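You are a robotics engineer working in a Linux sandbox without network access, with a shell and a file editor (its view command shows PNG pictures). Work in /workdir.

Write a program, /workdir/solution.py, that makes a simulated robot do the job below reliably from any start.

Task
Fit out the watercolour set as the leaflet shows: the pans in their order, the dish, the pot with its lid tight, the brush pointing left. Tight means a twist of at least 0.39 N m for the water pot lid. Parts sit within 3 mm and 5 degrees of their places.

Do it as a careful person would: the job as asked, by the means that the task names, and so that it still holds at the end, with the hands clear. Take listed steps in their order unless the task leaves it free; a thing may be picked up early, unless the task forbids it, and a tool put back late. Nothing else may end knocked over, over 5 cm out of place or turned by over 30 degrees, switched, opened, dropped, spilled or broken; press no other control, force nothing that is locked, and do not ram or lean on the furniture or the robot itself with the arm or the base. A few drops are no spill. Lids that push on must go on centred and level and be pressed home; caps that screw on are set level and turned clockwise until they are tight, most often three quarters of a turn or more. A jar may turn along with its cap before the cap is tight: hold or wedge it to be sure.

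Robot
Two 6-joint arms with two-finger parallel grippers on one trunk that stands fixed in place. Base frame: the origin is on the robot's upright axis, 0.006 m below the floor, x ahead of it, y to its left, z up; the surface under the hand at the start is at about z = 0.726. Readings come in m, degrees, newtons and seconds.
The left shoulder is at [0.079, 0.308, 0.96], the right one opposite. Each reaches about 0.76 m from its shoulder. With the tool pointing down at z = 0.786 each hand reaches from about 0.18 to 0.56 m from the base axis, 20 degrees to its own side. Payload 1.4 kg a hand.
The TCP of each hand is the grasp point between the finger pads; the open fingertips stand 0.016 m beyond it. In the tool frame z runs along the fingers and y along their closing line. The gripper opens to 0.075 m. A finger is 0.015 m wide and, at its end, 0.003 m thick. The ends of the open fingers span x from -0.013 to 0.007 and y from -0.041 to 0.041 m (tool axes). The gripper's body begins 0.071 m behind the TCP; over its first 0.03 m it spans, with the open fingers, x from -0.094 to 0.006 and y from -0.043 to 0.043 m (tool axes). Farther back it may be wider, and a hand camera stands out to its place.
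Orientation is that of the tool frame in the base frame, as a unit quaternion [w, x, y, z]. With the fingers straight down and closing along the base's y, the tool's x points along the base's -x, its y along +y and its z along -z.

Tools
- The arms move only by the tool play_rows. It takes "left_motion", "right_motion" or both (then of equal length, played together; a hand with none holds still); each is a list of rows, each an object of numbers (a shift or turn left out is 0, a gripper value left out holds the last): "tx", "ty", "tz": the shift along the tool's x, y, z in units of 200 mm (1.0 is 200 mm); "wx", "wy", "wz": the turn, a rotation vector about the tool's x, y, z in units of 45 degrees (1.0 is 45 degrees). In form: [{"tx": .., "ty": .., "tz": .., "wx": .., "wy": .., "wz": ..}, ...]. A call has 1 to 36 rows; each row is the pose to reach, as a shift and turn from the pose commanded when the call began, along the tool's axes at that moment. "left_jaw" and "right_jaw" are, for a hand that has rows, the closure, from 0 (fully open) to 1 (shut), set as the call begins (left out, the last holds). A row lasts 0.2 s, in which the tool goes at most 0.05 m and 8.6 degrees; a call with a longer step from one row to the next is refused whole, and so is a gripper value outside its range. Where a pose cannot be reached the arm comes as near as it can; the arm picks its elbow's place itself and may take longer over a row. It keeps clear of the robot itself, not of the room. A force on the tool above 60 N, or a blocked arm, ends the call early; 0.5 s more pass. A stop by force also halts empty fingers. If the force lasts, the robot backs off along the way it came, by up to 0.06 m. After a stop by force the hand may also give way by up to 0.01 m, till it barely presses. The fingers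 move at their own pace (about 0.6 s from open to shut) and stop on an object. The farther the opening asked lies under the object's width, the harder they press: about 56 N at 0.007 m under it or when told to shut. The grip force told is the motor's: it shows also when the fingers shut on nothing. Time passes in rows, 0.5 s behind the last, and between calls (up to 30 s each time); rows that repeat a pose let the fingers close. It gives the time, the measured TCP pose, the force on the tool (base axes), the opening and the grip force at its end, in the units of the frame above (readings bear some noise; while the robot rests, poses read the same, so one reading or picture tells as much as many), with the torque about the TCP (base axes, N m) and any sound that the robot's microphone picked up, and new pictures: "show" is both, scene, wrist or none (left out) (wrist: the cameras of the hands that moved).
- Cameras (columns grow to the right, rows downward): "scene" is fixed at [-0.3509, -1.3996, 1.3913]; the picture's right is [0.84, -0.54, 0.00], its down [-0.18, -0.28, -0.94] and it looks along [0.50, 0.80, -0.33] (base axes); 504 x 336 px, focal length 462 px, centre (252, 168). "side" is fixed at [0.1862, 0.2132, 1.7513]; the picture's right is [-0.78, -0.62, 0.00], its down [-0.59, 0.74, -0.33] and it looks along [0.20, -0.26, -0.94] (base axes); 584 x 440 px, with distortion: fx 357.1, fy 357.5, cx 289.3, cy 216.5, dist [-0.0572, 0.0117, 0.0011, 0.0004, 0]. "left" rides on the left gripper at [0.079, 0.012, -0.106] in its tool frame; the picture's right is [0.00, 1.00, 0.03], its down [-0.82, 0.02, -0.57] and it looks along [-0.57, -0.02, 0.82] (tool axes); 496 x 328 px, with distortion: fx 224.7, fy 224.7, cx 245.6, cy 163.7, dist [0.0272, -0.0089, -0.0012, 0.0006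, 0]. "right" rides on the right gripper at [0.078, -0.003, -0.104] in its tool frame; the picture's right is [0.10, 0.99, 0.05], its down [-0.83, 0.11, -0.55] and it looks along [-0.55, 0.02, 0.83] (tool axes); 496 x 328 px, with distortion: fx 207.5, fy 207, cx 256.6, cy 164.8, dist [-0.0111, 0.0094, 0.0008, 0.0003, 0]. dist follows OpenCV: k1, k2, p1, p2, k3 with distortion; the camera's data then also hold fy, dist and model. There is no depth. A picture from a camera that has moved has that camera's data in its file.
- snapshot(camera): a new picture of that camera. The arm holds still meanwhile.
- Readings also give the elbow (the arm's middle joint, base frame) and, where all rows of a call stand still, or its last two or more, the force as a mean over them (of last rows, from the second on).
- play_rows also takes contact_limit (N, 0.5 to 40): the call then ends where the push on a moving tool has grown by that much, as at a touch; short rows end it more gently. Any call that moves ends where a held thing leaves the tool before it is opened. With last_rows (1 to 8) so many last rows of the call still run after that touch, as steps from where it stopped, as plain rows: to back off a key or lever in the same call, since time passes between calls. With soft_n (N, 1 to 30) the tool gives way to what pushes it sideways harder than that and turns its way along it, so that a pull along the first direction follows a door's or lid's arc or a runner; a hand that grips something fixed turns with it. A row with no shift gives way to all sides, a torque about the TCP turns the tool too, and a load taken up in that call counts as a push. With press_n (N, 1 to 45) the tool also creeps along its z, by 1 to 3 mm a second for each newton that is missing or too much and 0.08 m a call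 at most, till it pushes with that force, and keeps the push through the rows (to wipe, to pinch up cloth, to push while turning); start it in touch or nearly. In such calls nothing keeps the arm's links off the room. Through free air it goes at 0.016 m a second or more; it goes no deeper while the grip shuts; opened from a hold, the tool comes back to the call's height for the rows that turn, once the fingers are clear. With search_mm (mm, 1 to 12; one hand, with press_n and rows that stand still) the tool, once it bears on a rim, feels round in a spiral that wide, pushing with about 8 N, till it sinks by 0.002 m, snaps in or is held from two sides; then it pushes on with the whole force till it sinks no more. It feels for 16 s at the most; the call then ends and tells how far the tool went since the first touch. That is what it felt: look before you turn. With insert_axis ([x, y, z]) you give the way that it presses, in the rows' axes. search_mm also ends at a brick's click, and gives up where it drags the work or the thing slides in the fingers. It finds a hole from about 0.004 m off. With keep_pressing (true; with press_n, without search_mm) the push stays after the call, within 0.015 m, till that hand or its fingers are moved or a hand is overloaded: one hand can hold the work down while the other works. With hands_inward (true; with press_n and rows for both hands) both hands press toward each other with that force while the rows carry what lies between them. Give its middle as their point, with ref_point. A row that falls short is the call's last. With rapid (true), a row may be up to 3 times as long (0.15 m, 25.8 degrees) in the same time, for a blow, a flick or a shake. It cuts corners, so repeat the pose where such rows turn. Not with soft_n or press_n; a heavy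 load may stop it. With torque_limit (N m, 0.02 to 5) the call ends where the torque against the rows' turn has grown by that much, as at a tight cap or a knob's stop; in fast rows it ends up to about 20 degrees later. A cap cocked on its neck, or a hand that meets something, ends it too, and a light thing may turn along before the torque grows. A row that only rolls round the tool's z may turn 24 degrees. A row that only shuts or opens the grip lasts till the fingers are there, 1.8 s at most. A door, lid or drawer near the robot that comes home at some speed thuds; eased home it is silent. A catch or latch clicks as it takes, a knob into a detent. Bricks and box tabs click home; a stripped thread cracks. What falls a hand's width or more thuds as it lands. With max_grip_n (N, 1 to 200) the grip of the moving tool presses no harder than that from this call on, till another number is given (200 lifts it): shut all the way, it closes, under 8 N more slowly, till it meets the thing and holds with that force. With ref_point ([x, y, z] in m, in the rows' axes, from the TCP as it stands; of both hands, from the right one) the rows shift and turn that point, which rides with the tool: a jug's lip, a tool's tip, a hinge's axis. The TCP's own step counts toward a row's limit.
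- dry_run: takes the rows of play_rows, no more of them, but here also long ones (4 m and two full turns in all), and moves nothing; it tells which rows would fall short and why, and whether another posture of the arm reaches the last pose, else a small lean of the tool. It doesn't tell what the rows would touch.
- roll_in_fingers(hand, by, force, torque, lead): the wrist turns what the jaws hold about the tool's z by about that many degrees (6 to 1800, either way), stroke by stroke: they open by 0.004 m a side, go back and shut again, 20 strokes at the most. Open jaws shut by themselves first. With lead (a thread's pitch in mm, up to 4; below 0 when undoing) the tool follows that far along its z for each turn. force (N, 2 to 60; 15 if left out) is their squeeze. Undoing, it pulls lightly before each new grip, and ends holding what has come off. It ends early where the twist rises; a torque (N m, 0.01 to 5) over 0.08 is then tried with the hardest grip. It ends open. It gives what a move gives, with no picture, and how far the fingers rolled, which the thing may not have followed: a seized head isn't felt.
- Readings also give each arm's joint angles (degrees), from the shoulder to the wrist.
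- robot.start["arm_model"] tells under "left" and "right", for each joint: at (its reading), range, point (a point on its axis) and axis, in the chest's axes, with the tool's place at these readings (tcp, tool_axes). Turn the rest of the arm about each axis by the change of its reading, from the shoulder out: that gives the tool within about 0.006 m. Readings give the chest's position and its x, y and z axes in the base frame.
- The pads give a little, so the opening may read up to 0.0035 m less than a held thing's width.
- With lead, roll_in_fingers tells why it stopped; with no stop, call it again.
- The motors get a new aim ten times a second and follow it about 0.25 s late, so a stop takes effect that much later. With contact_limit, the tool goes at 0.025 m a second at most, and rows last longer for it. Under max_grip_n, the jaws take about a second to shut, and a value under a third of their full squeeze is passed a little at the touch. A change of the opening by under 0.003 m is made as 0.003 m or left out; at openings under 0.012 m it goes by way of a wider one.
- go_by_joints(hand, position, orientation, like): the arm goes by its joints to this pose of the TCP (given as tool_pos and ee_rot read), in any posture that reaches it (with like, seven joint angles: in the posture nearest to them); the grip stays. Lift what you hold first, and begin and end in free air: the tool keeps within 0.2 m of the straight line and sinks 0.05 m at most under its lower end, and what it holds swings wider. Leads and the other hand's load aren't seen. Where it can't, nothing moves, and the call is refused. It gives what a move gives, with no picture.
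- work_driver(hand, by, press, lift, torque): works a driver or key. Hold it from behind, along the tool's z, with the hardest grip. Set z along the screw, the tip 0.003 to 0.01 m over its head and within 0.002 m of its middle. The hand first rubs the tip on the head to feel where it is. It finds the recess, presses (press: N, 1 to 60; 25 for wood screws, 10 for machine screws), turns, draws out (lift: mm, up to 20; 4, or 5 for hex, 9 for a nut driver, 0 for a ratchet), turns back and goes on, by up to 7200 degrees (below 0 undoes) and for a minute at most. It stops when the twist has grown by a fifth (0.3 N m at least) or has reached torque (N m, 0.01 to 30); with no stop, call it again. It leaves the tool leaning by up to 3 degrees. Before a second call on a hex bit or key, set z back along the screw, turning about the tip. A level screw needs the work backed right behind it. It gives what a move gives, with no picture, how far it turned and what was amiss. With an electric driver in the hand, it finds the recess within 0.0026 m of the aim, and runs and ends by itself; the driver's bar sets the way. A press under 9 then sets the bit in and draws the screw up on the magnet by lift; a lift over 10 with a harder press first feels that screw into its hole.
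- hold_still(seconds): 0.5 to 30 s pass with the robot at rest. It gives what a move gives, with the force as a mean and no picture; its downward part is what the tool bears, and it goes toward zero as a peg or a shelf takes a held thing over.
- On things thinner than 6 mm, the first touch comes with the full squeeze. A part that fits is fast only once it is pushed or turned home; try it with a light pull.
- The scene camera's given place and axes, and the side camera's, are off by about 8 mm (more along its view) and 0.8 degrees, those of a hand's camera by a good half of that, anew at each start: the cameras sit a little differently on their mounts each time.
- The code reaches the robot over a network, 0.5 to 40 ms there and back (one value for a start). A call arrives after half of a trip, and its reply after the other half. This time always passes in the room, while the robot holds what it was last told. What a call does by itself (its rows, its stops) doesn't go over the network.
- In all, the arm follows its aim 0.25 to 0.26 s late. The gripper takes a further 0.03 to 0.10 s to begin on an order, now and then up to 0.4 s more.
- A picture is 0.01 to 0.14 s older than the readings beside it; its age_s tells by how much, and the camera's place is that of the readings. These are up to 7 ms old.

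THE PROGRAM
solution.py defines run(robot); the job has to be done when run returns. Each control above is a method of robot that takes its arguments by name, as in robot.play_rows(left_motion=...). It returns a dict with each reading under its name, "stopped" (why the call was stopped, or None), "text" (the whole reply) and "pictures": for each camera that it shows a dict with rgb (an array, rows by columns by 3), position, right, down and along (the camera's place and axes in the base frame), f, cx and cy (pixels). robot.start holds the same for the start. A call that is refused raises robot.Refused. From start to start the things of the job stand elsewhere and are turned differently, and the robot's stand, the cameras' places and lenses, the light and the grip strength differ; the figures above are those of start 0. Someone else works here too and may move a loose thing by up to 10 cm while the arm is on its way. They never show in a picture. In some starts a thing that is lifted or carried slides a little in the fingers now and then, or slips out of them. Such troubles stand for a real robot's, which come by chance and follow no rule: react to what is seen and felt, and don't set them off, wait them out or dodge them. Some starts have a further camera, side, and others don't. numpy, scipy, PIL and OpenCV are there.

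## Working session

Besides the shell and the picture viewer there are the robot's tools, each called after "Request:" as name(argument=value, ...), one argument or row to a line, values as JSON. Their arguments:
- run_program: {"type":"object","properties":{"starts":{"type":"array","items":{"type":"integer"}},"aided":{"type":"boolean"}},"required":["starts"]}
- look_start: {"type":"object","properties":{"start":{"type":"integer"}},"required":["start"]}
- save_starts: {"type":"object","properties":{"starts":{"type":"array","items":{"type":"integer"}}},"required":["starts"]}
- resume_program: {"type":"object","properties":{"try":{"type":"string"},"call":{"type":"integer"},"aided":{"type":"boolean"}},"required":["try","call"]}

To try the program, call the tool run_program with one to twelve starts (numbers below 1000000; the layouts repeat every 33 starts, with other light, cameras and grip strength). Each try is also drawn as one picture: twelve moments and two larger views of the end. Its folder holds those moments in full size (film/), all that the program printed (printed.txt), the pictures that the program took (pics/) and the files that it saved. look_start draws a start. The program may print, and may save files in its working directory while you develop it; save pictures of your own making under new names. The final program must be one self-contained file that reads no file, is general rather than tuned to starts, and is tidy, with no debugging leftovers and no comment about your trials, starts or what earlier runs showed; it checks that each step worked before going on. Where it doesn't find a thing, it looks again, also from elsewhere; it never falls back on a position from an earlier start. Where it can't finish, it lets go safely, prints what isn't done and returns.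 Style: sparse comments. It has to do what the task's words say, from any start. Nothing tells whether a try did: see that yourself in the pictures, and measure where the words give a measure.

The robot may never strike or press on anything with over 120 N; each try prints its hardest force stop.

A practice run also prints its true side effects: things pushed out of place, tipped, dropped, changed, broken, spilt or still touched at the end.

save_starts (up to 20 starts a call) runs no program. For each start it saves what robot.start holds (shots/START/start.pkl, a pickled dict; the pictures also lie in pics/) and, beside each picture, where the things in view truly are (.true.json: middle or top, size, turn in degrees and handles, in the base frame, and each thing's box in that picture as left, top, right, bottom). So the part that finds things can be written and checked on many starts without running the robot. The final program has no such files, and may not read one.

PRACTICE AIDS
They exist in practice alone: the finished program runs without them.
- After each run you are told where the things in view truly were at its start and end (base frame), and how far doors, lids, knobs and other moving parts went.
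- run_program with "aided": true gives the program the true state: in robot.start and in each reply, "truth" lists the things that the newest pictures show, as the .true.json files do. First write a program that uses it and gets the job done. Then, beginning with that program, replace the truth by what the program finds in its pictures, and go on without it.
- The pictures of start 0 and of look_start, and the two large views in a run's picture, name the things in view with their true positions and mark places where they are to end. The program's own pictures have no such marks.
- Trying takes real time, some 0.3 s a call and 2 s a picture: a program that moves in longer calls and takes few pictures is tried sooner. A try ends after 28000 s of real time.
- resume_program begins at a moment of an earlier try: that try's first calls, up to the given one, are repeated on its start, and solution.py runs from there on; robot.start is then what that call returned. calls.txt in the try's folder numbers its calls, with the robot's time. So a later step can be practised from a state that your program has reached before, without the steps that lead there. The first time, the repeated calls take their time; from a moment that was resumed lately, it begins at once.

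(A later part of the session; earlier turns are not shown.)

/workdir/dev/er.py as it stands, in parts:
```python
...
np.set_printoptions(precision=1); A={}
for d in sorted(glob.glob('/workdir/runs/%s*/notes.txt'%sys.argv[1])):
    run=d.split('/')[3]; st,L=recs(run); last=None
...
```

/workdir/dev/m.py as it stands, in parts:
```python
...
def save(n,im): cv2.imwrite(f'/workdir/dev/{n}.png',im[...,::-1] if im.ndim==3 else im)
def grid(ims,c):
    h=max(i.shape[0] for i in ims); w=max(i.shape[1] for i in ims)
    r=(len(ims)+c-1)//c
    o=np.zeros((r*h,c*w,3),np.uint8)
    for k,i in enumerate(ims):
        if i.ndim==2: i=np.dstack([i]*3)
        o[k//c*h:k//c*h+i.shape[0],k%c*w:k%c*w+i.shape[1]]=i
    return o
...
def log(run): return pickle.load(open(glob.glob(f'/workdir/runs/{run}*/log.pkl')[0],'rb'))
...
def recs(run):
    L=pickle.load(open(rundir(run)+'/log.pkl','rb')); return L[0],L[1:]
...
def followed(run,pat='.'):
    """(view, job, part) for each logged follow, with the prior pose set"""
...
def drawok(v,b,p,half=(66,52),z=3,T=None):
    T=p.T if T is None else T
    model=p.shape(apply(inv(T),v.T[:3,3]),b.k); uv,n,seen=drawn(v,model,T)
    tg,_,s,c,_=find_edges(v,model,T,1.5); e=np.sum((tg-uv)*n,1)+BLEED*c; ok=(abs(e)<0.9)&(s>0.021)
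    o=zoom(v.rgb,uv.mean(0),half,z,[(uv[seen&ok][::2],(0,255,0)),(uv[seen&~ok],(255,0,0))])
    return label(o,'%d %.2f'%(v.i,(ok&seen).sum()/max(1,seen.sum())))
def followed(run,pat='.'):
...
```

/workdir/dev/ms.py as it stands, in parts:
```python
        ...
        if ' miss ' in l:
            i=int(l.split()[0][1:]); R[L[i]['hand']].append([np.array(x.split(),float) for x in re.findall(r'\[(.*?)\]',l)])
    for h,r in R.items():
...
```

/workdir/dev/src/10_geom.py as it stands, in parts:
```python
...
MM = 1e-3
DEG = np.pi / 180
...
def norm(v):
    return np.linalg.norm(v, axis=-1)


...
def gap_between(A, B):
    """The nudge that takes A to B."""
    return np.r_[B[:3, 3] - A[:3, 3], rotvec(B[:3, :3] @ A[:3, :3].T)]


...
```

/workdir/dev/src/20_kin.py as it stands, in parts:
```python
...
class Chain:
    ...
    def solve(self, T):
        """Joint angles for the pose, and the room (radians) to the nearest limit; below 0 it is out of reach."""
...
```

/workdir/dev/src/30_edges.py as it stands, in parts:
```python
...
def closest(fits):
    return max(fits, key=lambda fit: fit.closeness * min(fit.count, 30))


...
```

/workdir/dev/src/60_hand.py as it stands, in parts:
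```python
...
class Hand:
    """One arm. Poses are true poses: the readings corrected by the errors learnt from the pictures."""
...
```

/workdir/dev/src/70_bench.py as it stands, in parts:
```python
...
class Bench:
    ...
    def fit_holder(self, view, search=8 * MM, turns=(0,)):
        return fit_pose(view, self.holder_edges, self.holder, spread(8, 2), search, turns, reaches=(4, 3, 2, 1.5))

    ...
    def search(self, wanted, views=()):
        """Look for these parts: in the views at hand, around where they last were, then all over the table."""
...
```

```bash
cd /workdir/dev && cat > at.py <<'E'
# at.py RUN [all|sum]: entry attempts
import re,sys,glob,numpy as np
tot={}; mode=(sys.argv+[''])[2]
for d in sorted(glob.glob('/workdir/runs/%s*/notes.txt'%sys.argv[1])):
    cur=None; pl=''; v=''
    for l in open(d):
        w=l.split()
        if len(w)<2: continue
        if w[1]=='VARIANT': v='v'+w[2]
        if w[1]=='plan': pl=re.search(r'(left|right) pitch (\S+) width (\S+)',l); pl='%s p%s w%s'%(pl[1][0],pl[2][:4],pl[3][:2])
        if w[1]=='TRY': name=l.split('TRY ')[1].split(' [')[0]; e=np.array(re.findall(r'\[(.*?)\]',l)[0].split(),float); cur='s%s %s %s %s %s (%.1f,%.1f)'%(d.split('/')[3][9:],w[0],v,name[:4],pl,e[0],e[1])
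        if w[1]=='stage': a=np.array(re.findall(r'\[(.*?)\]',l)[0].split(),float); cur+=' |%.0f %.0f z%.1f'%(a[0],a[1],float(w[-1]))
        if w[1]=='sink': cur+=' >%.1f'%float(w[-1])
        if w[1]=='DONE':
            t=tot.setdefault(name.split()[-1]+v,[0,0]); t[1]+=1; t[0]+=w[2]=='True'
            if mode!='sum' and (w[2]!='True' or mode): print(cur.replace('.0,',',').replace('.0)',')'),w[2][0])
print(tot)
E
python3 at.py 023 | cut -c1-170; for s in 0 5 7 8 9 10 11 12 13; do echo "s$s: $(grep TROUBLE ../runs/023_start$s/notes.txt | cut -c1-70 | sed 's/TROUBLE //' | tr '\n' ';')"; done
```

```text
s0 #124 v0 blue l p20 w40 (-1,-1) |2 2 z-2.3 |-1 -2 z-3.6 |-2 -3 z-3.6 |-2 -5 z-4.9 |-2 -4 z-4.1 >-4.1 F
s0 #129 v1 blue l p20 w40 (-1,-1) |2 2 z-4.0 |0 -2 z-4.3 |-2 -4 z-4.2 |-2 -4 z-3.8 >-3.7 F
s0 #139 v0 blue l p20 w40 (-1,-1) |2 2 z-2.1 |0 -2 z-3.9 |-1 -4 z-3.6 |-2 -5 z-4.0 |-2 -4 z-3.5 >-3.5 F
s0 #168 v0 brow r p20 w40 (1,-1) |-3 1 z-3.4 |-0 -1 z-3.2 |1 -2 z-2.5 |2 -3 z-2.8 |2 -3 z-1.6 >-1.5 F
s0 #172 v1 brow r p20 w40 (1,-1) |-4 2 z-1.8 |-1 0 z-1.8 |1 -1 z-2.6 |1 -1 z-1.8 >-1.3 F
s0 #175 v0 brow r p20 w40 (-1,1) |2 -3 z-1.6 |-2 1 z-2.4 |-2 1 z-2.1 |-4 2 z-2.9 |-3 2 z-1.5 >-1.1 F
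s0 #178 v1 brow r p20 w40 (-1,1) |2 -3 z-2.3 |-0 -1 z-2.8 |-2 -0 z-2.8 |-2 3 z-0.5 >0.2 F
s0 #181 v1 brow r p20 w40 (1,-1) |-5 0 z-2.2 |1 -2 z-2.2 |2 -3 z-3.0 |1 -2 z-1.6 >-1.7 F
s0 #185 v1 brow r p20 w40 (-1,1) |3 -2 z-2.5 |-1 1 z-2.9 |-3 2 z-2.9 |-3 3 z-1.7 >-1.2 F
s0 #191 v1 brow r p20 w40 (-1,-1) |3 2 z-2.6 |0 3 z-2.1 |-3 -1 z-2.2 |-3 -2 z-2.2 >-1.7 F
s0 #216 v1 blac r p20 w40 (1,-1) |-2 4 z-1.0 |1 2 z-3.0 |2 -1 z-3.2 |2 -0 z-1.1 >-0.6 F
s0 #243 v1 dish r p10 w50 (0.2,1) |-0 -2 z-4.2 |-0 1 z-5.3 |-0 2 z-6.2 |0 1 z-5.9 >-5.7 N
s0 #264 v9 lid r p10 w41 (1,-0.2) |-3 1 z-2.5 |1 2 z-2.1 |1 -0 z-0.6 >-0.5 F
s0 #317 v9 brus r p10 w10 (0,0) |-0 -0 z-4.5 >-6.7 F
s0 #320 v9 brus r p10 w10 (0,0) |-1 0 z-2.6 >-3.8 >-3.7 F
s10 #64 v0 yell l p10 w43 (1,1) |-3 -2 z-3.6 |1 1 z-4.5 |2 2 z-3.4 |2 3 z-4.0 |2 3 z-2.6 >-1.6 F
s10 #67 v1 yell l p10 w43 (1,1) |-3 -3 z-4.0 |0 0 z-4.8 |3 3 z-4.5 |2 3 z-2.9 >-2.8 F
s10 #74 v0 yell l p10 w43 (1,-1) |-2 2 z-3.5 |-1 -1 z-3.3 |-0 -2 z-3.9 |0 -2 z-4.5 |0 -2 z-3.6 >-2.7 F
s10 #77 v1 yell l p10 w43 (1,-1) |-2 2 z-3.5 |-0 -1 z-5.0 |1 -1 z-5.2 |1 -1 z-3.4 >-2.9 F
s10 #81 v0 yell l p10 w43 (1,1) |-2 -1 z-2.9 |0 1 z-4.6 |1 2 z-4.0 |2 3 z-4.1 |2 3 z-2.9 >-2.5 F
s10 #185 v0 brow l p28 w43 (1,1) |-4 0 z-1.6 |-4 3 z-5.3 |8 5 z-3.1 |11 6 z-2.7 |6 5 z-7.9 >-7.5 N
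s10 #207 v1 blac l p35 w43 (-1,-1) |4 -0 z-2.8 |1 -4 z-3.1 |-3 -5 z-3.4 |-2 -4 z-1.9 >-1.2 F
s10 #241 v0 dish l p10 w53 (-0.8,0.5) |1 -1 z-1.7 |-3 -0 z-3.3 |-4 0 z-4.1 |-4 0 z-3.9 |-3 1 z-4.2 >-3.8 F
s10 #278 v9 lid l p28 w44 (0.7,-0.7) |-2 1 z-0.4 |-1 -0 z-1.1 |7 -5 z0.7 >2.3 F
s11 #107 v1 purp l p20 w26 (1,-1) |-1 2 z-2.0 |2 3 z-1.7 |5 0 z-1.9 |4 -1 z0.0 >1.1 F
s11 #125 v1 blue l p28 w26 (-1,1) |2 -2 z-1.8 |-1 -1 z-2.6 |-3 1 z-2.8 |-2 2 z-0.3 >1.1 F
s11 #136 v1 blue l p28 w26 (1,-1) |-3 2 z-2.2 |2 1 z-2.2 |3 -1 z-2.6 |3 -2 z-0.8 >-0.0 F
s11 #248 v9 lid r p20 w43 (-0.8,0.6) |3 -0 z-2.0 |-2 3 z-3.1 |-5 4 z-2.0 >-1.6 F
s11 #252 v9 lid r p20 w43 (-0.8,0.6) |1 0 z1.4 |-6 5 z3.3 F
s11 #255 v9 lid r p20 w43 (-0.8,0.6) |2 -2 z0.9 |-7 6 z3.0 F
s11 #272 v9 lid r p20 w43 (0.2,1) |0 2 z3.9 F
s11 #274 v9 lid r p20 w43 (0.2,1) |-1 -3 z-3.7 |0 1 z-4.8 |1 3 z-2.3 >-1.1 F
s11 #281 v9 lid r p20 w43 (0.2,1) |-1 0 z4.8 F
s11 #291 v9 lid r p20 w43 (-0.1,1) |-2 2 z5.4 F
s11 #307 v9 brus r p0 w11 (0,0) |-1 1 z4.8 F
s12 #88 v0 red  l p20 w41 (-1,-1) |0 3 z-1.1 |-0 -2 z-2.6 |1 -3 z-2.1 |-5 -6 z-3.0 |-3 -5 z-3.8 >-3.3 F
s12 #137 v1 blue l p20 w41 (-1,-1) |2 2 z-3.2 |-1 0 z-4.1 |-3 -2 z-3.8 |-3 -2 z-1.6 >-0.4 F
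s12 #143 v0 blue l p20 w41 (-1,1) |2 -2 z-2.5 |-3 2 z-1.0 |-2 4 z-0.9 |-4 7 z-2.0 |-5 6 z-1.1 >-0.6 F
s12 #211 v0 dish r p0 w51 (-0.9,0.4) |4 0 z-3.9 |3 3 z-4.7 |1 3 z-5.5 |-1 4 z-5.0 |-1 4 z-4.8 >-4.7 F
s12 #222 v0 dish r p0 w51 (0.9,-0.4) |-2 1 z-1.2 |2 -2 z-3.5 |3 -2 z-2.9 |4 -3 z-3.2 |3 -2 z-2.7 >-2.9 F
s12 #226 v0 dish r p0 w51 (0.9,-0.4) |-2 1 z-2.0 |1 -2 z-3.5 |3 -2 z-2.8 |4 -2 z-2.6 |4 -2 z-3.0 >-2.6 F
s12 #230 v0 dish r p0 w51 (0.9,-0.4) |-3 2 z-2.5 |2 -1 z-3.7 |3 -2 z-3.0 |5 -3 z-3.0 |5 -3 z-2.9 >-2.9 F
s13 #137 v1 blue l p28 w43 (1,1) |-2 -2 z-3.2 |2 0 z-3.6 |3 2 z-3.6 |3 2 z-1.2 >-0.3 F
s13 #197 v1 blac r p10 w43 (-1,1) |2 -2 z-2.0 |-0 3 z-2.0 |-2 4 z-2.7 |-2 4 z-0.6 >0.2 F
s5 #51 v1 yell l p20 w41 (1,1) |-2 -3 z-3.1 |1 -3 z-3.8 |2 -2 z-4.4 |2 -2 z-1.7 >-0.4 F
s5 #108 v1 purp l p10 w41 (-1,1) |2 -2 z-3.3 |-2 0 z-3.6 |-3 2 z-3.9 |-3 2 z-1.0 >-0.2 F
s5 #168 v0 brow l p10 w41 (-1,1) |3 -2 z-1.7 |-2 2 z-1.0 |-4 3 z-1.4 |-7 6 z-1.6 |-5 5 z-1.0 >-0.5 F
s7 #46 v0 yell l p28 w43 (1,1) |-2 -3 z-3.5 |0 3 z-2.5 |2 3 z-3.4 |3 5 z-3.9 |2 4 z-3.9 >-4.0 F
s7 #49 v1 yell l p28 w43 (1,1) |-4 -1 z-2.4 |1 3 z-5.3 |3 5 z-3.5 |2 3 z-3.8 >-4.1 F
s7 #53 v0 yell l p28 w43 (1,-1) |-1 2 z-2.0 |-1 -1 z-2.7 |0 -1 z-2.0 |5 -7 z-3.8 |0 -4 z-2.3 >-3.7 >-3.8 F
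s7 #58 v1 yell l p28 w43 (1,-1) |-2 2 z-3.5 |-1 -0 z-4.2 |1 -2 z-2.5 |1 -2 z-3.4 >-4.0 >-4.0 F
s7 #150 v0 gree l p20 w43 (-1,-1) |2 2 z-1.8 |1 -1 z-4.0 |0 -2 z-2.8 |0 -4 z-3.6 |0 -3 z-2.1 >-1.4 F
s7 #154 v0 gree l p20 w43 (-1,1) |3 -1 z-3.0 |1 1 z-4.3 |1 2 z-3.5 |0 3 z-4.2 |1 2 z-2.5 >-1.6 F
s7 #158 v0 gree l p20 w43 (1,-1) |-2 3 z-3.4 |-0 1 z-2.9 |1 -2 z-3.0 |1 -3 z-2.2 |1 -3 z-2.4 >-1.0 F
s7 #359 v9 brus r p0 w11 (0,0) |-0 -0 z-2.4 >-5.9 F
s8 #54 v1 yell r p10 w44 (1,-1) |-4 2 z-3.4 |-1 -2 z-2.9 |1 -4 z-3.5 |1 -4 z-0.9 >-0.6 F
s8 #237 v0 dish r p10 w54 (0.9,0.4) |-2 1 z-3.6 |-2 -0 z-2.9 |-0 -1 z-2.8 |0 0 z-2.8 |-0 0 z0.2 >1.4 F
s8 #243 v1 dish r p10 w54 (1,-0.1) |-2 1 z-2.7 |-1 -1 z-2.3 |0 0 z-3.0 |0 1 z-1.1 >-0.2 F
s9 #131 v1 blue l p20 w27 (1,-1) |-3 2 z-2.5 |-0 0 z-3.2 |1 -1 z-3.4 |1 -1 z-0.5 >0.8 F
s9 #140 v1 blue l p20 w27 (-1,1) |2 -2 z-2.2 |-2 -1 z-2.3 |-5 1 z-2.8 |-4 2 z-1.2 >-0.0 F
s9 #225 v0 dish r p10 w52 (-1,-0.1) |2 -0 z-1.5 |-1 -0 z-2.5 |-5 -1 z-3.1 |-7 -2 z-3.4 |-6 -1 z-2.6 >-2.4 F
s9 #249 v9 lid r p20 w43 (0.6,-0.8) |-0 1 z-0.6 |3 -2 z-1.9 |4 -4 z-1.1 >-0.6 F
s9 #253 v9 lid r p20 w43 (0.6,-0.8) |-1 3 z-1.1 |3 -1 z-2.5 |3 -3 z-1.1 >-0.2 F
s9 #256 v9 lid r p20 w43 (0.6,-0.8) |-1 2 z-1.7 |3 -2 z-2.3 |2 -2 z-1.3 >-0.7 F
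s9 #269 v9 lid r p10 w43 (-0,-1) |-0 3 z-2.3 |-0 -1 z-1.9 |-0 -3 z-1.3 >-1.0 F
s9 #366 v9 brus r p10 w11 (0,0) |0 0 z-3.6 >-6.9 F
{'panv0': [95, 111], 'panv1': [90, 113], 'dishv0': [24, 31], 'dishv1': [14, 16], 'potv9': [15, 15], 'lidv9': [7, 20], 'brushv9': [18, 23]}
s0: #193 the brown pan doesn't go in;
s5: #66 left hand: it fell short;#70 left hand: it fell short;#74 left hand: it fell short;#191 left hand: it fell short;#195 left hand: it fell short;#199 left hand: it fell short;#203 left hand: it fell short;#207 left hand: it fell short;
s7: #160 the green pan doesn't go in;
s8: #193 left hand: it fell short;#195 left hand: it fell short;#197 left hand: stopped in row 6 (left hand): the held thing l;
s9: #258 the lid doesn't go in;
s10: #187 the holder isn't where it was;#190 left hand: it fell short;#191 left hand: it fell short;#226 the holder isn't where it was;#230 the holder isn't where it was;#340 the holder isn't where it was;#344 the holder isn't where it was;#353 the holder isn't where it was;#356 the holder isn't where it was;#365 the holder isn't where it was;#369 the holder isn't where it was;#381 the holder isn't where it was;#384 the holder isn't where it was;
s11: #182 the fingers missed the black pan;#200 the black pan isn't in its pocket;#255 right hand: it fell short;#258 right hand: it fell short;#259 right hand: it fell short;#262 right hand: it fell short;#264 right hand: it fell short;#281 right hand: it fell short;#283 right hand: it fell short;#293 the holder isn't where it was;#295 right hand: it fell short;#312 the holder isn't where it was;#317 the holder isn't where it was;#326 the brush is out of reach;#355 the pot isn't where it was;#402 not found: pot;#449 not found: pot;#496 not found: pot;#543 not found: pot;#590 not found: pot;#637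 not found: pot;#684 not found: pot;#731 not found: pot;
s12: #104 the red pan doesn't go in;#232 the dish doesn't go in;#237 left hand: it fell short;#242 left hand: it fell short;
s13: #226 the pot isn't where it was;#234 right hand: stopped in row 9 (right hand): the held thing;#275 not found: pot;#316 not found: pot;#357 not found: pot;#398 not found: pot;#439 not found: pot;#480 not found: pot;#521 not found: pot;
```

```bash
cd /workdir/dev && cat n.sh; sh n.sh 023_start5 60 67 'miss|holder' 250; echo; sh n.sh 023_start8 191 198 'miss|holder' 250; echo; sh n.sh 023_start12 235 238 'miss|holder' 250
```

```text
# n.sh RUN from to [grep -v pattern] [width]
awk -v a=$2 -v b=$3 '{n=substr($1,2)+0} n>=a&&n<=b' /workdir/runs/$1/notes.txt | grep -v " miss " | grep -v "${4:-xxxx}" | sed 's/np.float64//; s/array//g; s/\(\.[0-9][0-9]\)[0-9]*/\1/g; s/[()]//g' | cut -c1-${5:-110}
#60 yellow pan 1 0.99 109 [ 0.01 -0.04 -0.01 0. -0.01 0.03] loose 0 0
#60 holder 0.90 0.89 259 [-0.04 -0.58 0.31 -0.07 -0.03 -0.01]
#61 yellow pan 0.98 0.96 107 [-0.02 -0.1 -0.11 -0. 0. -0.01] loose 0.00 0.41
#61 holder 0.90 0.90 239 [ 0.66 0.24 0.25 -0.16 -0.02 -0.02]
#61 AT [-0.56 -1.37 9.56 -6.86 11.18 0.05] F [-1.0, 0.5, 3.1]
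#62 yellow pan 1 0.99 109 [-0.01 -0.06 -0.08 0. -0. 0.01] loose 0 0
#62 holder 0.91 0.88 236 [ 0.75 0.76 0.15 0.03 -0.04 0.04]
#62 AT [-0.65 -3.08 7.66 -7.1 10.83 0.06] F [-2.3, 0.1, 1.3]
#63 yellow pan 1 0.99 109 [-0.02 -0.13 -0.15 -0. -0. 0. ] loose 0.00 0.41
#63 holder 0.91 0.88 237 [-0.09 -0.06 0.23 -0.01 0.05 0.01]
#63 AT [-0.68 -1.84 7.63 -6.95 10.74 -0.09] F [-3.6, 0.1, 1.1]
#64 yellow pan 1 0.99 110 [-0.01 -0.17 -0.18 0. -0.01 0.03] loose 0.00 0.48
#64 holder 0.92 0.88 239 [-0.31 -0.09 -0.09 -0.04 0.07 -0.02]
#64 AT [-1.93 -1.3 8.67 -6.9 11.1 0.17] F [-7.9, 0.5, 1.3]
#64 TRY yellow pan [1 1 0] off [-0.17 0.56 -0.33]
#64 stage [-2.13 -1.92 0.24] -2.69
#64 stage [ 0.99 -0.3 1.16] -3.34
#64 stage [0.11 1.28 1.24] -4.88
#64 stage [2.51 1.92 1.97] -5.35
#64 stage [1.79 1.88 2.43] -4.12
#64 sink -3.61 -3.43
#65 yellow pan 1 0.99 89 [-0. -0.36 -0.24 0. -0. 0.15] loose 0.00 0.37
#65 holder 0.86 0.82 251 [ 0.92 -0.68 0.33 -0.03 -0.05 -0.27]
#65 AT [-0.57 0.46 -3.73 -0.1 0.24 0.22] F [4.6, -0.1, 3.8]
#65 DONE True
#66 holder 0.83 0.79 323 [ 1.85 -0.54 1.31 -0.11 -0.16 -0.26]
#66 yellow pan 1 0.99 94 [ 0.31 0.06 0.37 0. 0. -0. ] loose 0.00 0.19
#66 HOME yellow pan 0.38 -0.30 0.00 [-0.02 0.31 0.37]
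#66 plan orange pan 1.96 0.97 0.98 0.03 left pitch 30 width 41.2 False
#66 CALL 278 play_rows None left hand out of reach, approached as far as the arm can: row 27 row 27: the arm would meet the robot's body; short by 0.00 m and 0.0 degrees
#66 TROUBLE left hand: it fell short

#191 black pan 0.98 0.96 111 [-0.8 1.54 -0.17 -0. 0. 1.06] loose 0.07 2.63
#191 reach 0 [-1.65 1.54 0.35 -0.14 0.07 0.87]
#191 gap 43 44
#192 black pan 0.98 0.96 93 [ 0.2 0.41 1.63 -0.01 0. 0.6 ] loose 0.14 2.87
#192 VARIANT 1
#192 entry [ 1 -1 0] 7.6 [ inf inf 1.27 inf]
#192 CALL 979 play_rows None left hand out of reach, approached as far as the arm can: row 30 row 30: the arm would meet the robot's body; short by 0.00 m and 0.0 degrees
#193 black pan 0.77 0.64 76 [-0.37 -0.07 -0.76 0.1 -0.07 -0.58] loose 0.24 6.78
#193 holder 0.88 0.78 147 [ 0.85 0.59 -0.23 -0.2 -0.31 -0.02]
#193 CALL 982 play_rows None left hand out of reach, approached as far as the arm can: row 1 row 1: the arm would meet the robot's body; short by 0.00 m and 1.0 degrees
#193 TROUBLE left hand: it fell short
#195 black pan 0.98 0.97 101 [-0.08 0.21 0.1 0.01 -0.01 -0.03] loose 0 2.26e-06
#195 VARIANT 1
#195 entry [-1 -1 0] 1.4 [7.14 inf inf inf]
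#195 CALL 991 play_rows None left hand out of reach, approached as far as the arm can: row 27 row 27: the arm would meet the robot's body; short by 0.00 m and 0.0 degrees
#195 TROUBLE left hand: it fell short
#197 black pan 0.97 0.93 103 [-0.12 -0.11 -1.63 0. -0. -0.18] loose 0.01 1.38
#197 CALL 1001 play_rows stopped in row 6 left hand: the held thing left the tool; the commanded pose is now the measured one 
#197 TROUBLE left hand: stopped in row 6 left hand: the held thing left the tool; the commanded pose is now the measured one

#236 assign dish 0.14 3.26, [ 227.14, -116.08, 734.56], [0.69, 0.71, 0.63]
#236 plan dish 0.03 0.00 0.03 0.03 left pitch 10 width 51.3 False
#237 dish 0.99 0.98 138 [-0.17 -2.12 0.47 -0. 0. -0. ] loose 0.00 0.53
#237 CALL 993 play_rows None left hand out of reach, approached as far as the arm can: row 1 row 1: the arm would meet the robot's body; short by 0.00 m and 0.0 degrees
#237 TROUBLE left hand: it fell short
```

```bash
cd /workdir/dev && cat m.py | head -60; cat tplan.py | head -30; grep -h "robot's body" ../runs/0*/notes.txt | wc -l;  grep -h "CALL" ../runs/02[23]*/notes.txt | sed 's/.*row [0-9]*: //; s/[0-9.]\+/N/g' | sort | uniq -c | sort -rn | head | cut -c1-220
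```

```text
import pickle, numpy as np, cv2, sys
def load(s): return pickle.load(open(f'/workdir/shots/{s}/start.pkl','rb'))
def save(n,im): cv2.imwrite(f'/workdir/dev/{n}.png',im[...,::-1] if im.ndim==3 else im)
def grid(ims,c):
    h=max(i.shape[0] for i in ims); w=max(i.shape[1] for i in ims)
    r=(len(ims)+c-1)//c
    o=np.zeros((r*h,c*w,3),np.uint8)
    for k,i in enumerate(ims):
        if i.ndim==2: i=np.dstack([i]*3)
        o[k//c*h:k//c*h+i.shape[0],k%c*w:k%c*w+i.shape[1]]=i
    return o
import json,glob
def truth(s):
    T={}
    for f in glob.glob(f'/workdir/shots/{s}/pics/*.true.json'):
        for t in json.load(open(f))['things']: T[t['name']]=t
    return T
np.set_printoptions(precision=3,suppress=True,linewidth=170)
def src(*names):
    return '\n\n'.join(open(f).read() for f in sorted(glob.glob('/workdir/dev/src/*.py')) if not names or any(n in f for n in names))
for _f in sorted(glob.glob('/workdir/dev/src/*.py')): exec(compile(open(_f).read(),_f,'exec'))
def log(run): return pickle.load(open(glob.glob(f'/workdir/runs/{run}*/log.pkl')[0],'rb'))
def u8(a): return np.clip(a,0,255).astype(np.uint8)
def readT(r,h): return pose(from_quaternion(r[h+'_ee_rot']),r[h+'_tool_pos'])
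def zoom(im,c,half,k,marks=(),gain=1.0):
    hx,hy=(half,half) if np.isscalar(half) else half
    M=np.array([[k,0,(hx-c[0])*k],[0,k,(hy-c[1])*k]],float)
    o=u8(cv2.warpAffine(im,M,(int(2*hx*k),int(2*hy*k)),flags=cv2.INTER_CUBIC)*gain)
    for uv,col in marks:
        for p in np.reshape(uv,(-1,2)):
            if np.abs(p).max()<5000: cv2.circle(o,tuple(np.rint((M@np.r_[p,1])*16).astype(int).tolist()),18,col,-1,cv2.LINE_AA,4)
    return o
def label(im,t):
    cv2.putText(im,str(t),(3,14),0,0.5,(0,0,0),3); cv2.putText(im,str(t),(3,14),0,0.5,(255,255,0),1); return im
def gridlines(im,xs,ys,step=0.01):
    for a,ax in ((xs,0),(ys,1)):
        for g in np.arange(np.ceil(min(a)/step),np.floor(max(a)/step)+1)*step:
            i=int(np.argmin(abs(a-g)))
            if ax==0: im[::4,i]=(255,0,0); cv2.putText(im,'%d'%round(g*1000),(i+1,10),0,0.35,(0,0,255))
            else: im[i,::4]=(255,0,0); cv2.putText(im,'%d'%round(g*1000),(1,i-1),0,0.35,(0,0,255))
    return im
U=np.array([MM]*3+[DEG]*3)
def calviews(run):
    L=log(run); out=[]
    for h in('left','right'):
        rs=[r for r in L[1:] if r['hand']==h]
        op=[r for r in rs if r[h+'_finger_gap']>0.074]
        pic=dict(op[0]['pictures'][h]); pic['rgb']=u8(np.mean([r['pictures'][h]['rgb'] for r in op if r['tag']!='holder'],0))
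        v=View(pic); v.T=inv(readT(op[0],h))@v.T; g=op[0][h+'_finger_gap']
        mv=np.array(list(itertools.product(*[np.arange(-10,11)*MM]*3)))
        T=shift(mv[sweep(v,finger_shape(g),np.eye(4),mv).argmax()])
        f=fit_pose(v,lambda e:finger_shape(g),T,U*[4,4,4,.3,.3,.3]); M=inv(f.T)@v.T
        for r in rs:
            u=View(r['pictures'][h]); u.tool=readT(r,h); u.T=u.tool@M; u.M=M; u.r=r; u.hand=h; u.tag=r['tag']; u.gap=r[h+'_finger_gap']
            blank_gripper(u,u.tool,u.gap); out.append(u)
    return L[0],out
def scale_of(s): return truth(s)['watercolour work board']['size'][0]/0.675
def rundir(run): return sorted(glob.glob(f'/workdir/runs/*{run}'))[-1]
def recs(run):
    L=pickle.load(open(rundir(run)+'/log.pkl','rb')); return L[0],L[1:]
from m import *
import m,time
def truebench(s):
    class R: start=load(s)
    b=Planner(R); T=truth(s); b.k=k=scale_of(s)*MM
    t=T['watercolour work board']; b.board=pose(rot(EZ*(t['yaw']+90)*DEG),(*t['centre'][:2],t['foot_top_z'][0]+8.8*k))
    t=T['walnut paint holder']; b.holder=pose(rot(EZ*t['yaw']*DEG),np.array(t['centre'])+EZ*3.7*k)
    for i,p in enumerate(b.parts):
        t=T[{'dish':'mixing dish','pot':'water pot','lid':'water pot lid','brush':'red paint brush'}.get(p.name) or p.paint+' paint pan']
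        p.T=pose(rot(EZ*t['yaw']*DEG),np.array(t['centre'])+EZ*t['size'][2]/2*(p is not b.brush))
        if i<8: p.rim=pocket_middle(i)
    return b
if __name__=='__main__':
  for s in range(int(sys.argv[1]),int(sys.argv[2])):
    b=truebench(s); t0=time.time(); out=[]
    def nt(*a): out.append('%s%d%s:%.1f%s'%(a[6][0],round(a[8]),'n' if 20<a[10]<30 else '',a[2],'>' if a[11] is not False else ' '))
    m.note=nt
    for p in b.parts:
        try:
            for _ in range(3):
                h,g,tool,spot=b.plan(p)
                if spot is None: break
                p.T=spot
        except Trouble: out.append('FAIL-%s '%p.name)
        p.T=b.holder@p.seat(b.k)
    print(s,''.join(out),'%.0fs'%(time.time()-t0),flush=True)
29
     18 the arm would meet the robot's body; short by N m and N degrees)
      3 the arm would meet the other arm; short by N m and N degrees)
      1 joint N at its end (N is at the shoulder); short by N m and N degrees)
      1 #N CALL N play_rows stopped in row N (right hand): the held thing left the tool; the commanded pose is now the measured one heard: thud
      1 #N CALL N play_rows stopped in row N (left hand): the held thing left the tool; the commanded pose is now the measured one 
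      1 #N CALL N play_rows None heard: thud
```

```bash
cd /workdir/dev && sed -n 60,100p m.py; cat sm.py show.py; sh n.sh 023_start10 183 191 'miss' 200
```

```text
    L=pickle.load(open(rundir(run)+'/log.pkl','rb')); return L[0],L[1:]
def mkview(st,r):
    v=View(dict(st['pictures'][r['hand']],rgb=cv2.imdecode(r['png'],1))); v.T=r['T']; v.tool=r['tool']; v.gap=r['gap']; v.reading=r['reading']; blank_gripper(v,v.tool,v.gap); return v
def note(*a): pass
def aligned_truth(s,H,k):
    TT=truth(s%33); t=TT['walnut paint holder']
    A=pose(rot(EZ*heading(H)),H[:3,3])@inv(pose(rot(EZ*t['yaw']*DEG),np.array(t['centre'])+EZ*3.7*k)); out={}
    for n,t in TT.items():
        if 'size' in t: out[n]=(A@pose(rot(EZ*t['yaw']*DEG),np.array(t['centre'])+EZ*t['size'][2]/2*('brush' not in n)),t['tilt'])
    return out
def replay(s):
    st,L=recs('010_start%d'%s); H,k=L[0]['H'],L[0]['k']
    class R: start=st
    hands={n:Hand(R,n) for n in('left','right')}; V=[]
    for r in L:
        v=mkview(st,r); h=v.hand=hands[r['hand']]; h.mount=r['mount']; v.eye=None; v.grazing=[]; V.append(v)
    return list(hands.values()),V,H,k
def calibrated(s):
    hands,V,H,k=replay(s); H,B,k,E=pickle.load(open('/workdir/dev/calib.pkl','rb'))[s]
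    for h,e in zip(hands,E): h.errors=e
    return hands,[v.hand.locate(v) for v in V],H,B,k
def bench(s):
    hands,V,H,B,k=calibrated(s); b=Job(hands[0].robot); b.hands,b.holder,b.board,b.k=hands,H,B,k
    for v in V: v.found={}
    for h in hands: h.white=np.median([v.white for v in V[:12] if v.hand is h])
    return b,V
def partviews(run):
    st,L=recs(run); txt=open(rundir(run)+'/notes.txt').read().split('\n'); k=scale_of(int(run.split('start')[1])%33)*MM; out=[]
    for l in txt:
        g=re.match(r'#(\d+) (\w+ pan|dish|pot|lid|brush) ([\d.]+) ',l)
        if g:
            r=L[int(g[1])]; v=mkview(st,r); v.i=int(g[1]); v.name=g[2]; v.k=k; v.fits=r['fits']; v.run=run; v.r=r
            v.held=r['reply'][r['hand']+'_finger_force']>8
            if v.held: v.free[:]=1; blank_gripper(v,v.tool,v.gap+6*MM)
            out.append(v)
    return out
def followed(run,pat='.'):
    """(view, job, part) for each logged follow, with the prior pose set"""
    st,L=recs(run); txt=open(rundir(run)+'/notes.txt').read().split('\n'); k=scale_of(int(run.split('start')[1])%33)*MM
    class R: start=st
    used={}; H=None; b0=Job(R); import copy
# sm.py half RUN:idx,idx RUN:idx ... -> a.png  (final pose of followed parts)
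from m import *
z=int(sys.argv[1]); o=[]
for a in sys.argv[2:]:
    run,idx=a.split(':'); run=run.replace('_','_start'); I=[]
    for t in idx.split(','):
        q=[int(x) for x in t.split('-')]; I+=range(q[0],q[-1]+1)
    st,L=recs(run)
    class R: start=st
    b=Job(R)
    for i in I:
        r=L[i]; v=mkview(st,r); mk=[]; tag=''
        for f in r.get('follow',[]):
            p=[p for p in b.parts+[b.jar] if p.name==f['name']][0]
            uv,_,seen=drawn(v,p.shape(apply(inv(f['T']),v.T[:3,3]),r['k']),f['T']); mk.append((uv[seen][::2],(0,255,0)))
            tr=[t for t in r['reply'].get('truth',[])+r.get('truth',[]) if t['name'].endswith(p.name.replace(' pan',' paint pan').replace('closed ',''))]
            tag=' est%.0f'%(slope(f['T'])/DEG)+(' true%d'%tr[-1]['tilt'] if tr else '')
        o.append(label(zoom(v.rgb,v.project(apply(v.tool,[0,0,0.016])),(z,z*0.75),160/z,mk) if z else zoom(v.rgb,(248,150),(248,150),0.75,mk),'%s %d%s'%(run.split('start')[1],i,r['hand'][0])+tag))
save('a',grid(o,min(5,len(o))))
# show.py RUN idx,idx,a-b [zoom half-width] [n = no marks] -> dev/a.png
from m import *
st,L=recs(sys.argv[1]); idx=[]
for t in sys.argv[2].split(','):
    a=[int(x) for x in t.split('-')]; idx+=range(a[0],a[-1]+1)
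z=int(sys.argv[3]) if len(sys.argv)>3 else 0; o=[]
cols=[(255,255,0),(0,255,255),(255,0,255),(0,255,0)]
for i in idx:
    if i>=len(L): break
    r=L[i]; v=mkview(st,r); mk=[(f[0],cols[j%4]) for j,f in enumerate(r['fits'][-4:])] if len(sys.argv)<5 else []
    o.append(label(zoom(v.rgb,v.project(apply(v.tool,[0,0,0.016])),(z,z*0.75),210/z,mk) if z else zoom(v.rgb,(248,150),(248,150),0.9,mk),'%d %s'%(i,r['hand'][0])))
save('a',grid(o,min(4,len(o))))
#183 brown pan 0.68 0.48 72 [ 0.45 0.11 -0.23 -0.05 -0.06 -0.37] loose 0 0
#183 brown pan 0.62 0.54 80 [ 0.7 0.18 -0.31 -0.02 -0.03 -0.14] loose 0 0
#183 holder 0.8 0.76 128 [ 0.83 -0.54 2.34 -0.01 -0.51 -0.28]
#183 AT [-7.11 0.37 1.93 -7.2 11.56 0.05] F [5.2, -1.7, -2.3]
#184 brown pan 0.79 0.65 83 [ 0.23 0.07 -0.18 -0.05 -0.05 -0.32] loose 0.03 2.2
#184 holder 0.82 0.8 137 [-1.37 -0.2 -1.53 -0.17 -0.02 -0.08]
#184 AT [-7.46 2.27 9.58 -6.62 11.44 0.35] F [1.7, -0.7, 0.9]
#185 brown pan 0.67 0.47 71 [ 0.51 0.13 -0.24 -0.07 -0.08 -0.49] loose 0 0
#185 brown pan 0.62 0.56 81 [ 0.76 0.21 -0.32 -0.05 -0.06 -0.34] loose 0 0
#185 holder 0.8 0.77 128 [1.46 0.02 1.66 0.11 0.07 0.11]
#185 AT [-7.21 0.43 2.06 -6.82 11.32 0.09] F [5.1, -1.5, -3.2]
#185 TRY brown pan [1 1 0] off [-5.39 2.24 -7.24]
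#185 stage [-3.84 0.23 1.22] -1.62
#185 stage [-4.07 3.46 -0.84] -5.27
#185 stage [7.51 4.54 2.34] -3.12
#185 stage [11.28 5.9 3.68] -2.74
#185 stage [ 5.97 5.1 -1.84] -7.91
#185 sink -7.87 -7.49
#186 brown pan 0.97 0.93 76 [ 0.12 -0.16 0.38 0.02 0.01 -1.23] loose 0.14 1.52
#186 holder 0.24 0.19 37 [ 3.26 -1.8 -0.72 -0.69 -0.41 -1.19]
#186 DONE None
#186 VARIANT 1
#186 entry [-1 -1 0] 1.28 [1.38 1.52 inf inf]
#187 brown pan 0.77 0.75 77 [-1.17 -0.93 0.59 0.22 0.26 -1.56] loose 0.14 1.8
#187 holder 0.33 0.24 57 [-6.94 -4.4 0.95 -0.8 0.88 0.15]
#187 TROUBLE the holder isn't where it was
#190 brown pan 0.72 0.64 76 [ 0.03 0.6 -0.98 0.59 0.33 1.25] loose 0.01 1.09
#190 brown pan 0.51 0.46 67 [ 0.09 0.62 -0.93 0.4 0.22 0.84] loose 0 0
#190 VARIANT 1
#190 entry [-1 1 0] 1.22 [1.8 1.59 inf 7.14]
#190 CALL 1201 play_rows None left hand out of reach, approached as far as the arm can: row 20 row 20: the arm would meet the other arm; short by 0.00 m and 1.0 degrees
#190 TROUBLE left hand: it fell short
#191 CALL 1215 play_rows None left hand out of reach, approached as far as the arm can: row 16 row 16: the arm would meet the robot's body; short by 0.00 m and 0.0 degrees
#191 TROUBLE left hand: it fell short
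```

```bash
cd /workdir/dev && awk '{n=substr($1,2)+0} n>=179&&n<=185' ../runs/023_start10/notes.txt | grep -E "miss|entry|plan|CALL" | cut -c1-200; grep -E "plan brown" ../runs/023_start10/notes.txt; cat > t.py <<'E'
from m import *
st,L=recs('023_start10')
for i in (182,183,184,185,186,190): r=L[i]['reply']; print(i,r['left_joint angles'],r['left_tool_pos'],r['right_tool_pos'],r['left_contact_force'])
print(st['arm_model']['left']['range'])
E
python3 t.py; python3 sm.py 0 023_10:182-186
```

```text
#179 entry [1 1 0] 1.29 [1.87 1.78 inf 0.8 ]
#180 miss [-0.35 1.59 -0.11 0.15 0.66 0.11] lead [-1.12 -0.78 0.51 -0.04 0.02 -0.14] trail [-0.1 0.17 0.07 0.27 -0.54 -0.62]
#181 miss [ 2.76 0.04 -0.21 0.11 0.37 0.04] lead [-1.24 -0.22 0.47 0.02 0.25 -0.1 ] trail [-0.05 0.08 0.27 0.05 -0.51 -0.61]
#182 miss [ 2.87 -0.19 -1.38 0.42 0.5 0.14] lead [-0.37 -0.21 0.4 0.06 0.38 -0.09] trail [ 0.03 0.12 0.45 0.18 -0.19 -0.5 ]
#183 miss [ 7.86 -1.95 1.62 -0.17 -0.67 -0.22] lead [ 0.51 -0.27 -0.08 0.2 0.56 -0.04] trail [ 0.01 0.54 -0.74 -0.2 -0.44 -0.77]
#184 miss [ 4.31 -0.65 5.63 -0.18 -0.44 -0.16] lead [ 1.38 -0.96 0.49 0.14 0.32 -0.12] trail [-0.02 -0.37 0. -0. -0.52 -0.76]
#175 plan brown pan 1.45 0.388 1.07 1.07 left pitch 28 width 43.7 False
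182 [16.8, 80.8, 0.0, 16.7, 58.9, 95.2, 30.9] [0.6258, 0.1218, 0.7927] [0.2639, -0.4249, 0.9688] [-3.4, 1.4, 1.9]
183 [16.9, 80.3, 0.0, 19.1, 57.9, 95.0, 31.0] [0.6226, 0.1202, 0.7865] [0.2639, -0.4249, 0.9688] [5.2, -1.7, -2.3]
184 [17.0, 78.6, 0.0, 21.1, 57.8, 95.5, 31.1] [0.6204, 0.1216, 0.7924] [0.2639, -0.4249, 0.9688] [1.7, -0.7, 0.9]
185 [17.1, 80.5, 0.0, 18.6, 58.1, 95.4, 31.0] [0.6225, 0.1199, 0.7867] [0.2639, -0.4249, 0.9688] [5.1, -1.5, -3.2]
186 [20.8, 70.2, 0.0, 42.8, 38.6, 108.1, 30.1] [0.6296, 0.1169, 0.7804] [0.2639, -0.4249, 0.9688] [10.0, -2.8, -2.3]
190 [-26.7, 5.8, 0.0, 101.6, 69.7, 92.4, -1.8] [0.2942, 0.4268, 0.9648] [0.492, 0.0161, 0.8882] [2.8, 0.9, -0.4]
[[-148.0, 173.0], [-88.0, 118.0], [0.0, 0.0], [2.0, 175.0], [-88.0, 88.0], [2.0, 178.0], [-118.0, 118.0]]
```

View /workdir/dev/a.png

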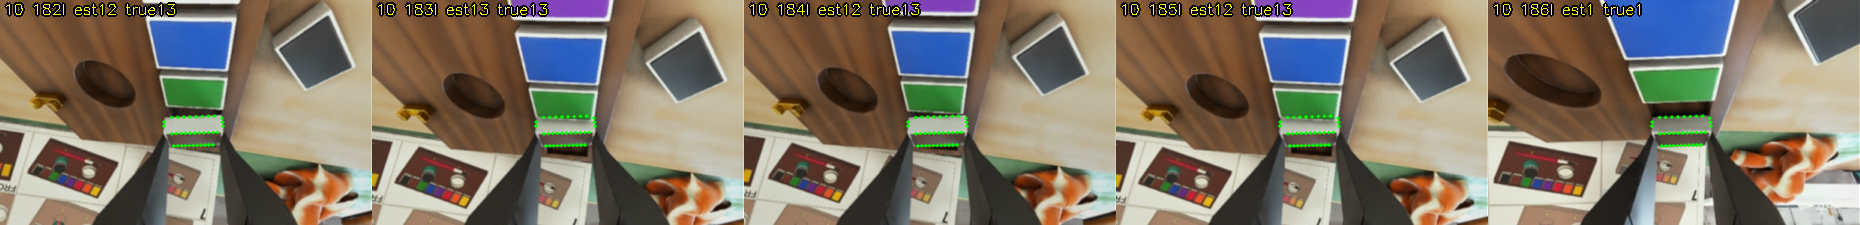

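```bash
cd /workdir/dev && cat > t.py <<'E'
from m import *
import os
D=[]
for d in sorted(glob.glob('/workdir/runs/02[123]_*')):
    if not os.path.exists(d+'/log.pkl'): continue
    st,L=recs(d.split('/')[-1])
    class R: start=st
    H={h:Hand(R,h) for h in('left','right')}
    for l in open(d+'/notes.txt'):
        if ' miss [' in l:
            i=int(l.split()[0][1:])+1
            if i>=len(L): continue
            a=np.array(re.findall(r'\[(.*?)\]',l)[0].split(),float); r=L[i]
            D.append((r['reply'][r['hand']+'_joint angles'][3],H[r['hand']].chain.solve(r['cmd'])[1]/DEG,norm(a[:3])))
D=np.array(D)
for a,b in((0,22),(22,26),(26,30),(30,35),(35,40),(40,50),(50,70),(70,100),(100,180)):
    s=D[(D[:,0]>=a)&(D[:,0]<b)]
    if len(s): print(a,b,len(s),np.median(s[:,1]).round(1),np.percentile(s[:,2],[50,90,100]))
E
python3 t.py; sh n.sh 023_start10 336 344 'xx' 160; python3 show.py 023_start10 226,230,340,344
```

```text
0 22 12 -0.4 [3.332 7.097 8.259]
22 26 2 0.5 [4.081 4.455 4.549]
26 30 11 2.5 [ 3.027  5.337 15.25 ]
30 35 43 3.7 [2.037 3.808 4.849]
35 40 72 6.7 [1.984 4.347 5.782]
40 50 297 12.4 [ 1.255  2.978 13.44 ]
50 70 814 23.4 [1.205 2.571 5.583]
70 100 868 42.3 [ 1.042  2.032 13.173]
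100 180 581 42.9 [1.194 2.68  5.423]
#336 brush 0.74 0.72 60 [-2.34 -0.23 2.14 0. 0. 0.02] loose 0 8.54e-07
#336 reach 0 [-2.84 -0.47 0.64 0.03 0.18 -0.02]
#337 brush 0.7 0.65 56 [1.09 1.36 1.5 0. 0. 0.23] loose 0 1.91e-06
#337 reach 0 [ 0.26 0.31 0.87 -0.15 0.41 -0.01]
#337 gap 10.8 11.4
#338 brush 0.65 0.55 51 [-0.09 0.9 0.46 -0.29 -0.06 0.36] loose 0.13 7.55
#338 VARIANT 9
#338 entry [0. 0. 0.] 0.50 [0.52]
#339 brush 0.61 0.50 47 [-0.21 -0.21 0.21 -0.01 0.02 -0.12] loose 0 0
#339 holder 0.56 0.51 71 [-0.31 3.65 1.37 0.67 0.72 0.6 ]
#340 brush 0.53 0.41 41 [-0.03 -0.12 -0.02 -0.01 0.01 -0.09] loose 0 0
#340 UNSEEN brush
#340 holder 0.53 0.52 66 [ 0.15 -1.19 -0.5 -0.01 -0.15 0.04]
#340 TROUBLE the holder isn't where it was
#342 brush 0.61 0.54 42 [ 2.12 -2.28 -0.74 -0.17 -0.1 -2.32] loose 0 0
#342 VARIANT 9
#342 entry [0. 0. 0.] 0.58 [0.61]
#343 brush 0.58 0.5 45 [-1.42 3.04 0.97 0.13 -0.28 2.45] loose 0 0
#343 holder 0.56 0.46 87 [-10.56 0.18 0.69 0.86 0.31 0.16]
#344 brush 0.60 0.50 47 [ 0.09 -0.29 -0.05 -0.01 0.03 -0.17] loose 0 0
#344 holder 0.41 0.29 52 [ 2.29 -0.87 -0.42 -0.8 -0.02 -0.37]
#344 TROUBLE the holder isn't where it was
```

View /workdir/dev/a.png

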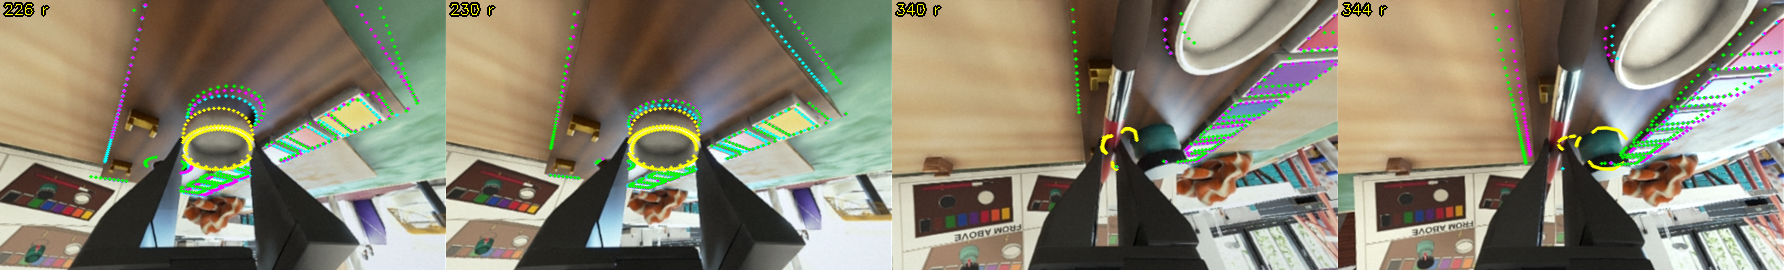

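```bash
cd /workdir/dev && sed -n 100,140p m.py; cat > hv.py <<'E'
# hv.py RUN:idx,idx ... holder fit of logged views (needs a follow record)
from m import *
o=[]
for a in sys.argv[1:]:
    run,idx=a.split(':'); run=run.replace('_','_start'); I=[int(t) for t in idx.split(',')]
    for v,b,p in followed(run):
        if v.i in I:
            I.remove(v.i)
            f=closest(b.fit_holder(v,r) for r in (0,8*MM))
            print(v.i,f.support,f.least,f.count,gap_between(b.holder,f.T)/U)
            o.append(drawok(v,b.holder_edges,f))
save('a',grid(o,min(3,len(o))))
E
```

```text
    used={}; H=None; b0=Job(R); import copy
    Hs=[(i,f[2]) for i,r in enumerate(L) for f in r['fits'] if len(f[0])>200 and f[1]>0.75]
    for l in txt:
        g=re.match(r'#(\d+) (\w+ pan|dish|pot|lid|brush|closed pot|holder) ([\d.]+) ',l)
        if not g: continue
        i=int(g[1]); j=used.get(i,0); used[i]=j+2; r=L[i]
        if g[2]=='holder' or not re.search(pat,g[2]): continue
        v=mkview(st,r); v.i=i; v.r=r; v.old=float(g[3]); v.held=r['reply'][r['hand']+'_finger_force']>8
        if v.held: v.free[:]=1; blank_gripper(v,v.tool,v.gap+6*MM)
        b=copy.copy(b0); b.k=r.get('k',k); v.hand=b.hands[r['hand']=='right']
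        p=copy.copy([p for p in b.parts+[b.jar] if p.name==g[2]][0])
        if 'follow' in r:
            f=[f for f in r['follow'] if f['name']==g[2]][0]; p.T,v.oldT,b.holder,b.board,v.args=f['prior'],f['T'],f['holder'],f['board'],f['args']
        else:
            p.T=r['fits'][j][3]; v.oldT=r['fits'][j][2]; b.holder=[T for n,T in Hs if n<=i][-1]
        yield v,b,p
def drawfit(v,b,p,half=(70,55),z=2.2,T=None):
    T=p.T if T is None else T
    uv,_,seen=drawn(v,p.shape(apply(inv(T),v.T[:3,3]),b.k),T)
    return zoom(v.rgb,uv.mean(0),half,z,[(uv[seen][::2],(255,255,0))])
def drawok(v,b,p,half=(66,52),z=3,T=None):
    T=p.T if T is None else T
    model=p.shape(apply(inv(T),v.T[:3,3]),b.k); uv,n,seen=drawn(v,model,T)
    tg,_,s,c,_=find_edges(v,model,T,1.5); e=np.sum((tg-uv)*n,1)+BLEED*c; ok=(abs(e)<0.9)&(s>0.021)
    o=zoom(v.rgb,uv.mean(0),half,z,[(uv[seen&ok][::2],(0,255,0)),(uv[seen&~ok],(255,0,0))])
    return label(o,'%d %.2f'%(v.i,(ok&seen).sum()/max(1,seen.sum())))
def followed(run,pat='.'):
    st,L=recs(run); import copy
    class R: start=st
    b0=Job(R)
    for i,r in enumerate(L):
        for f in r.get('follow',[]):
            if not re.search(pat,f['name']): continue
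            v=mkview(st,r); v.i=i; v.r=r; v.run=run; v.held=r['reply'][r['hand']+'_finger_force']>8
            if v.held: v.free[:]=1; blank_gripper(v,v.tool,v.gap+6*MM)
            b=copy.copy(b0); b.k=r['k']; v.hand=b.hands[r['hand']=='right']
            p=copy.copy([p for p in b.parts+[b.jar] if p.name==f['name']][0])
            p.T,v.oldT,b.holder,b.board,v.args=f['prior'],f['T'],f['holder'],f['board'],f['args']
            b.holding=lambda part,h=v.held: h
            yield v,b,p
```

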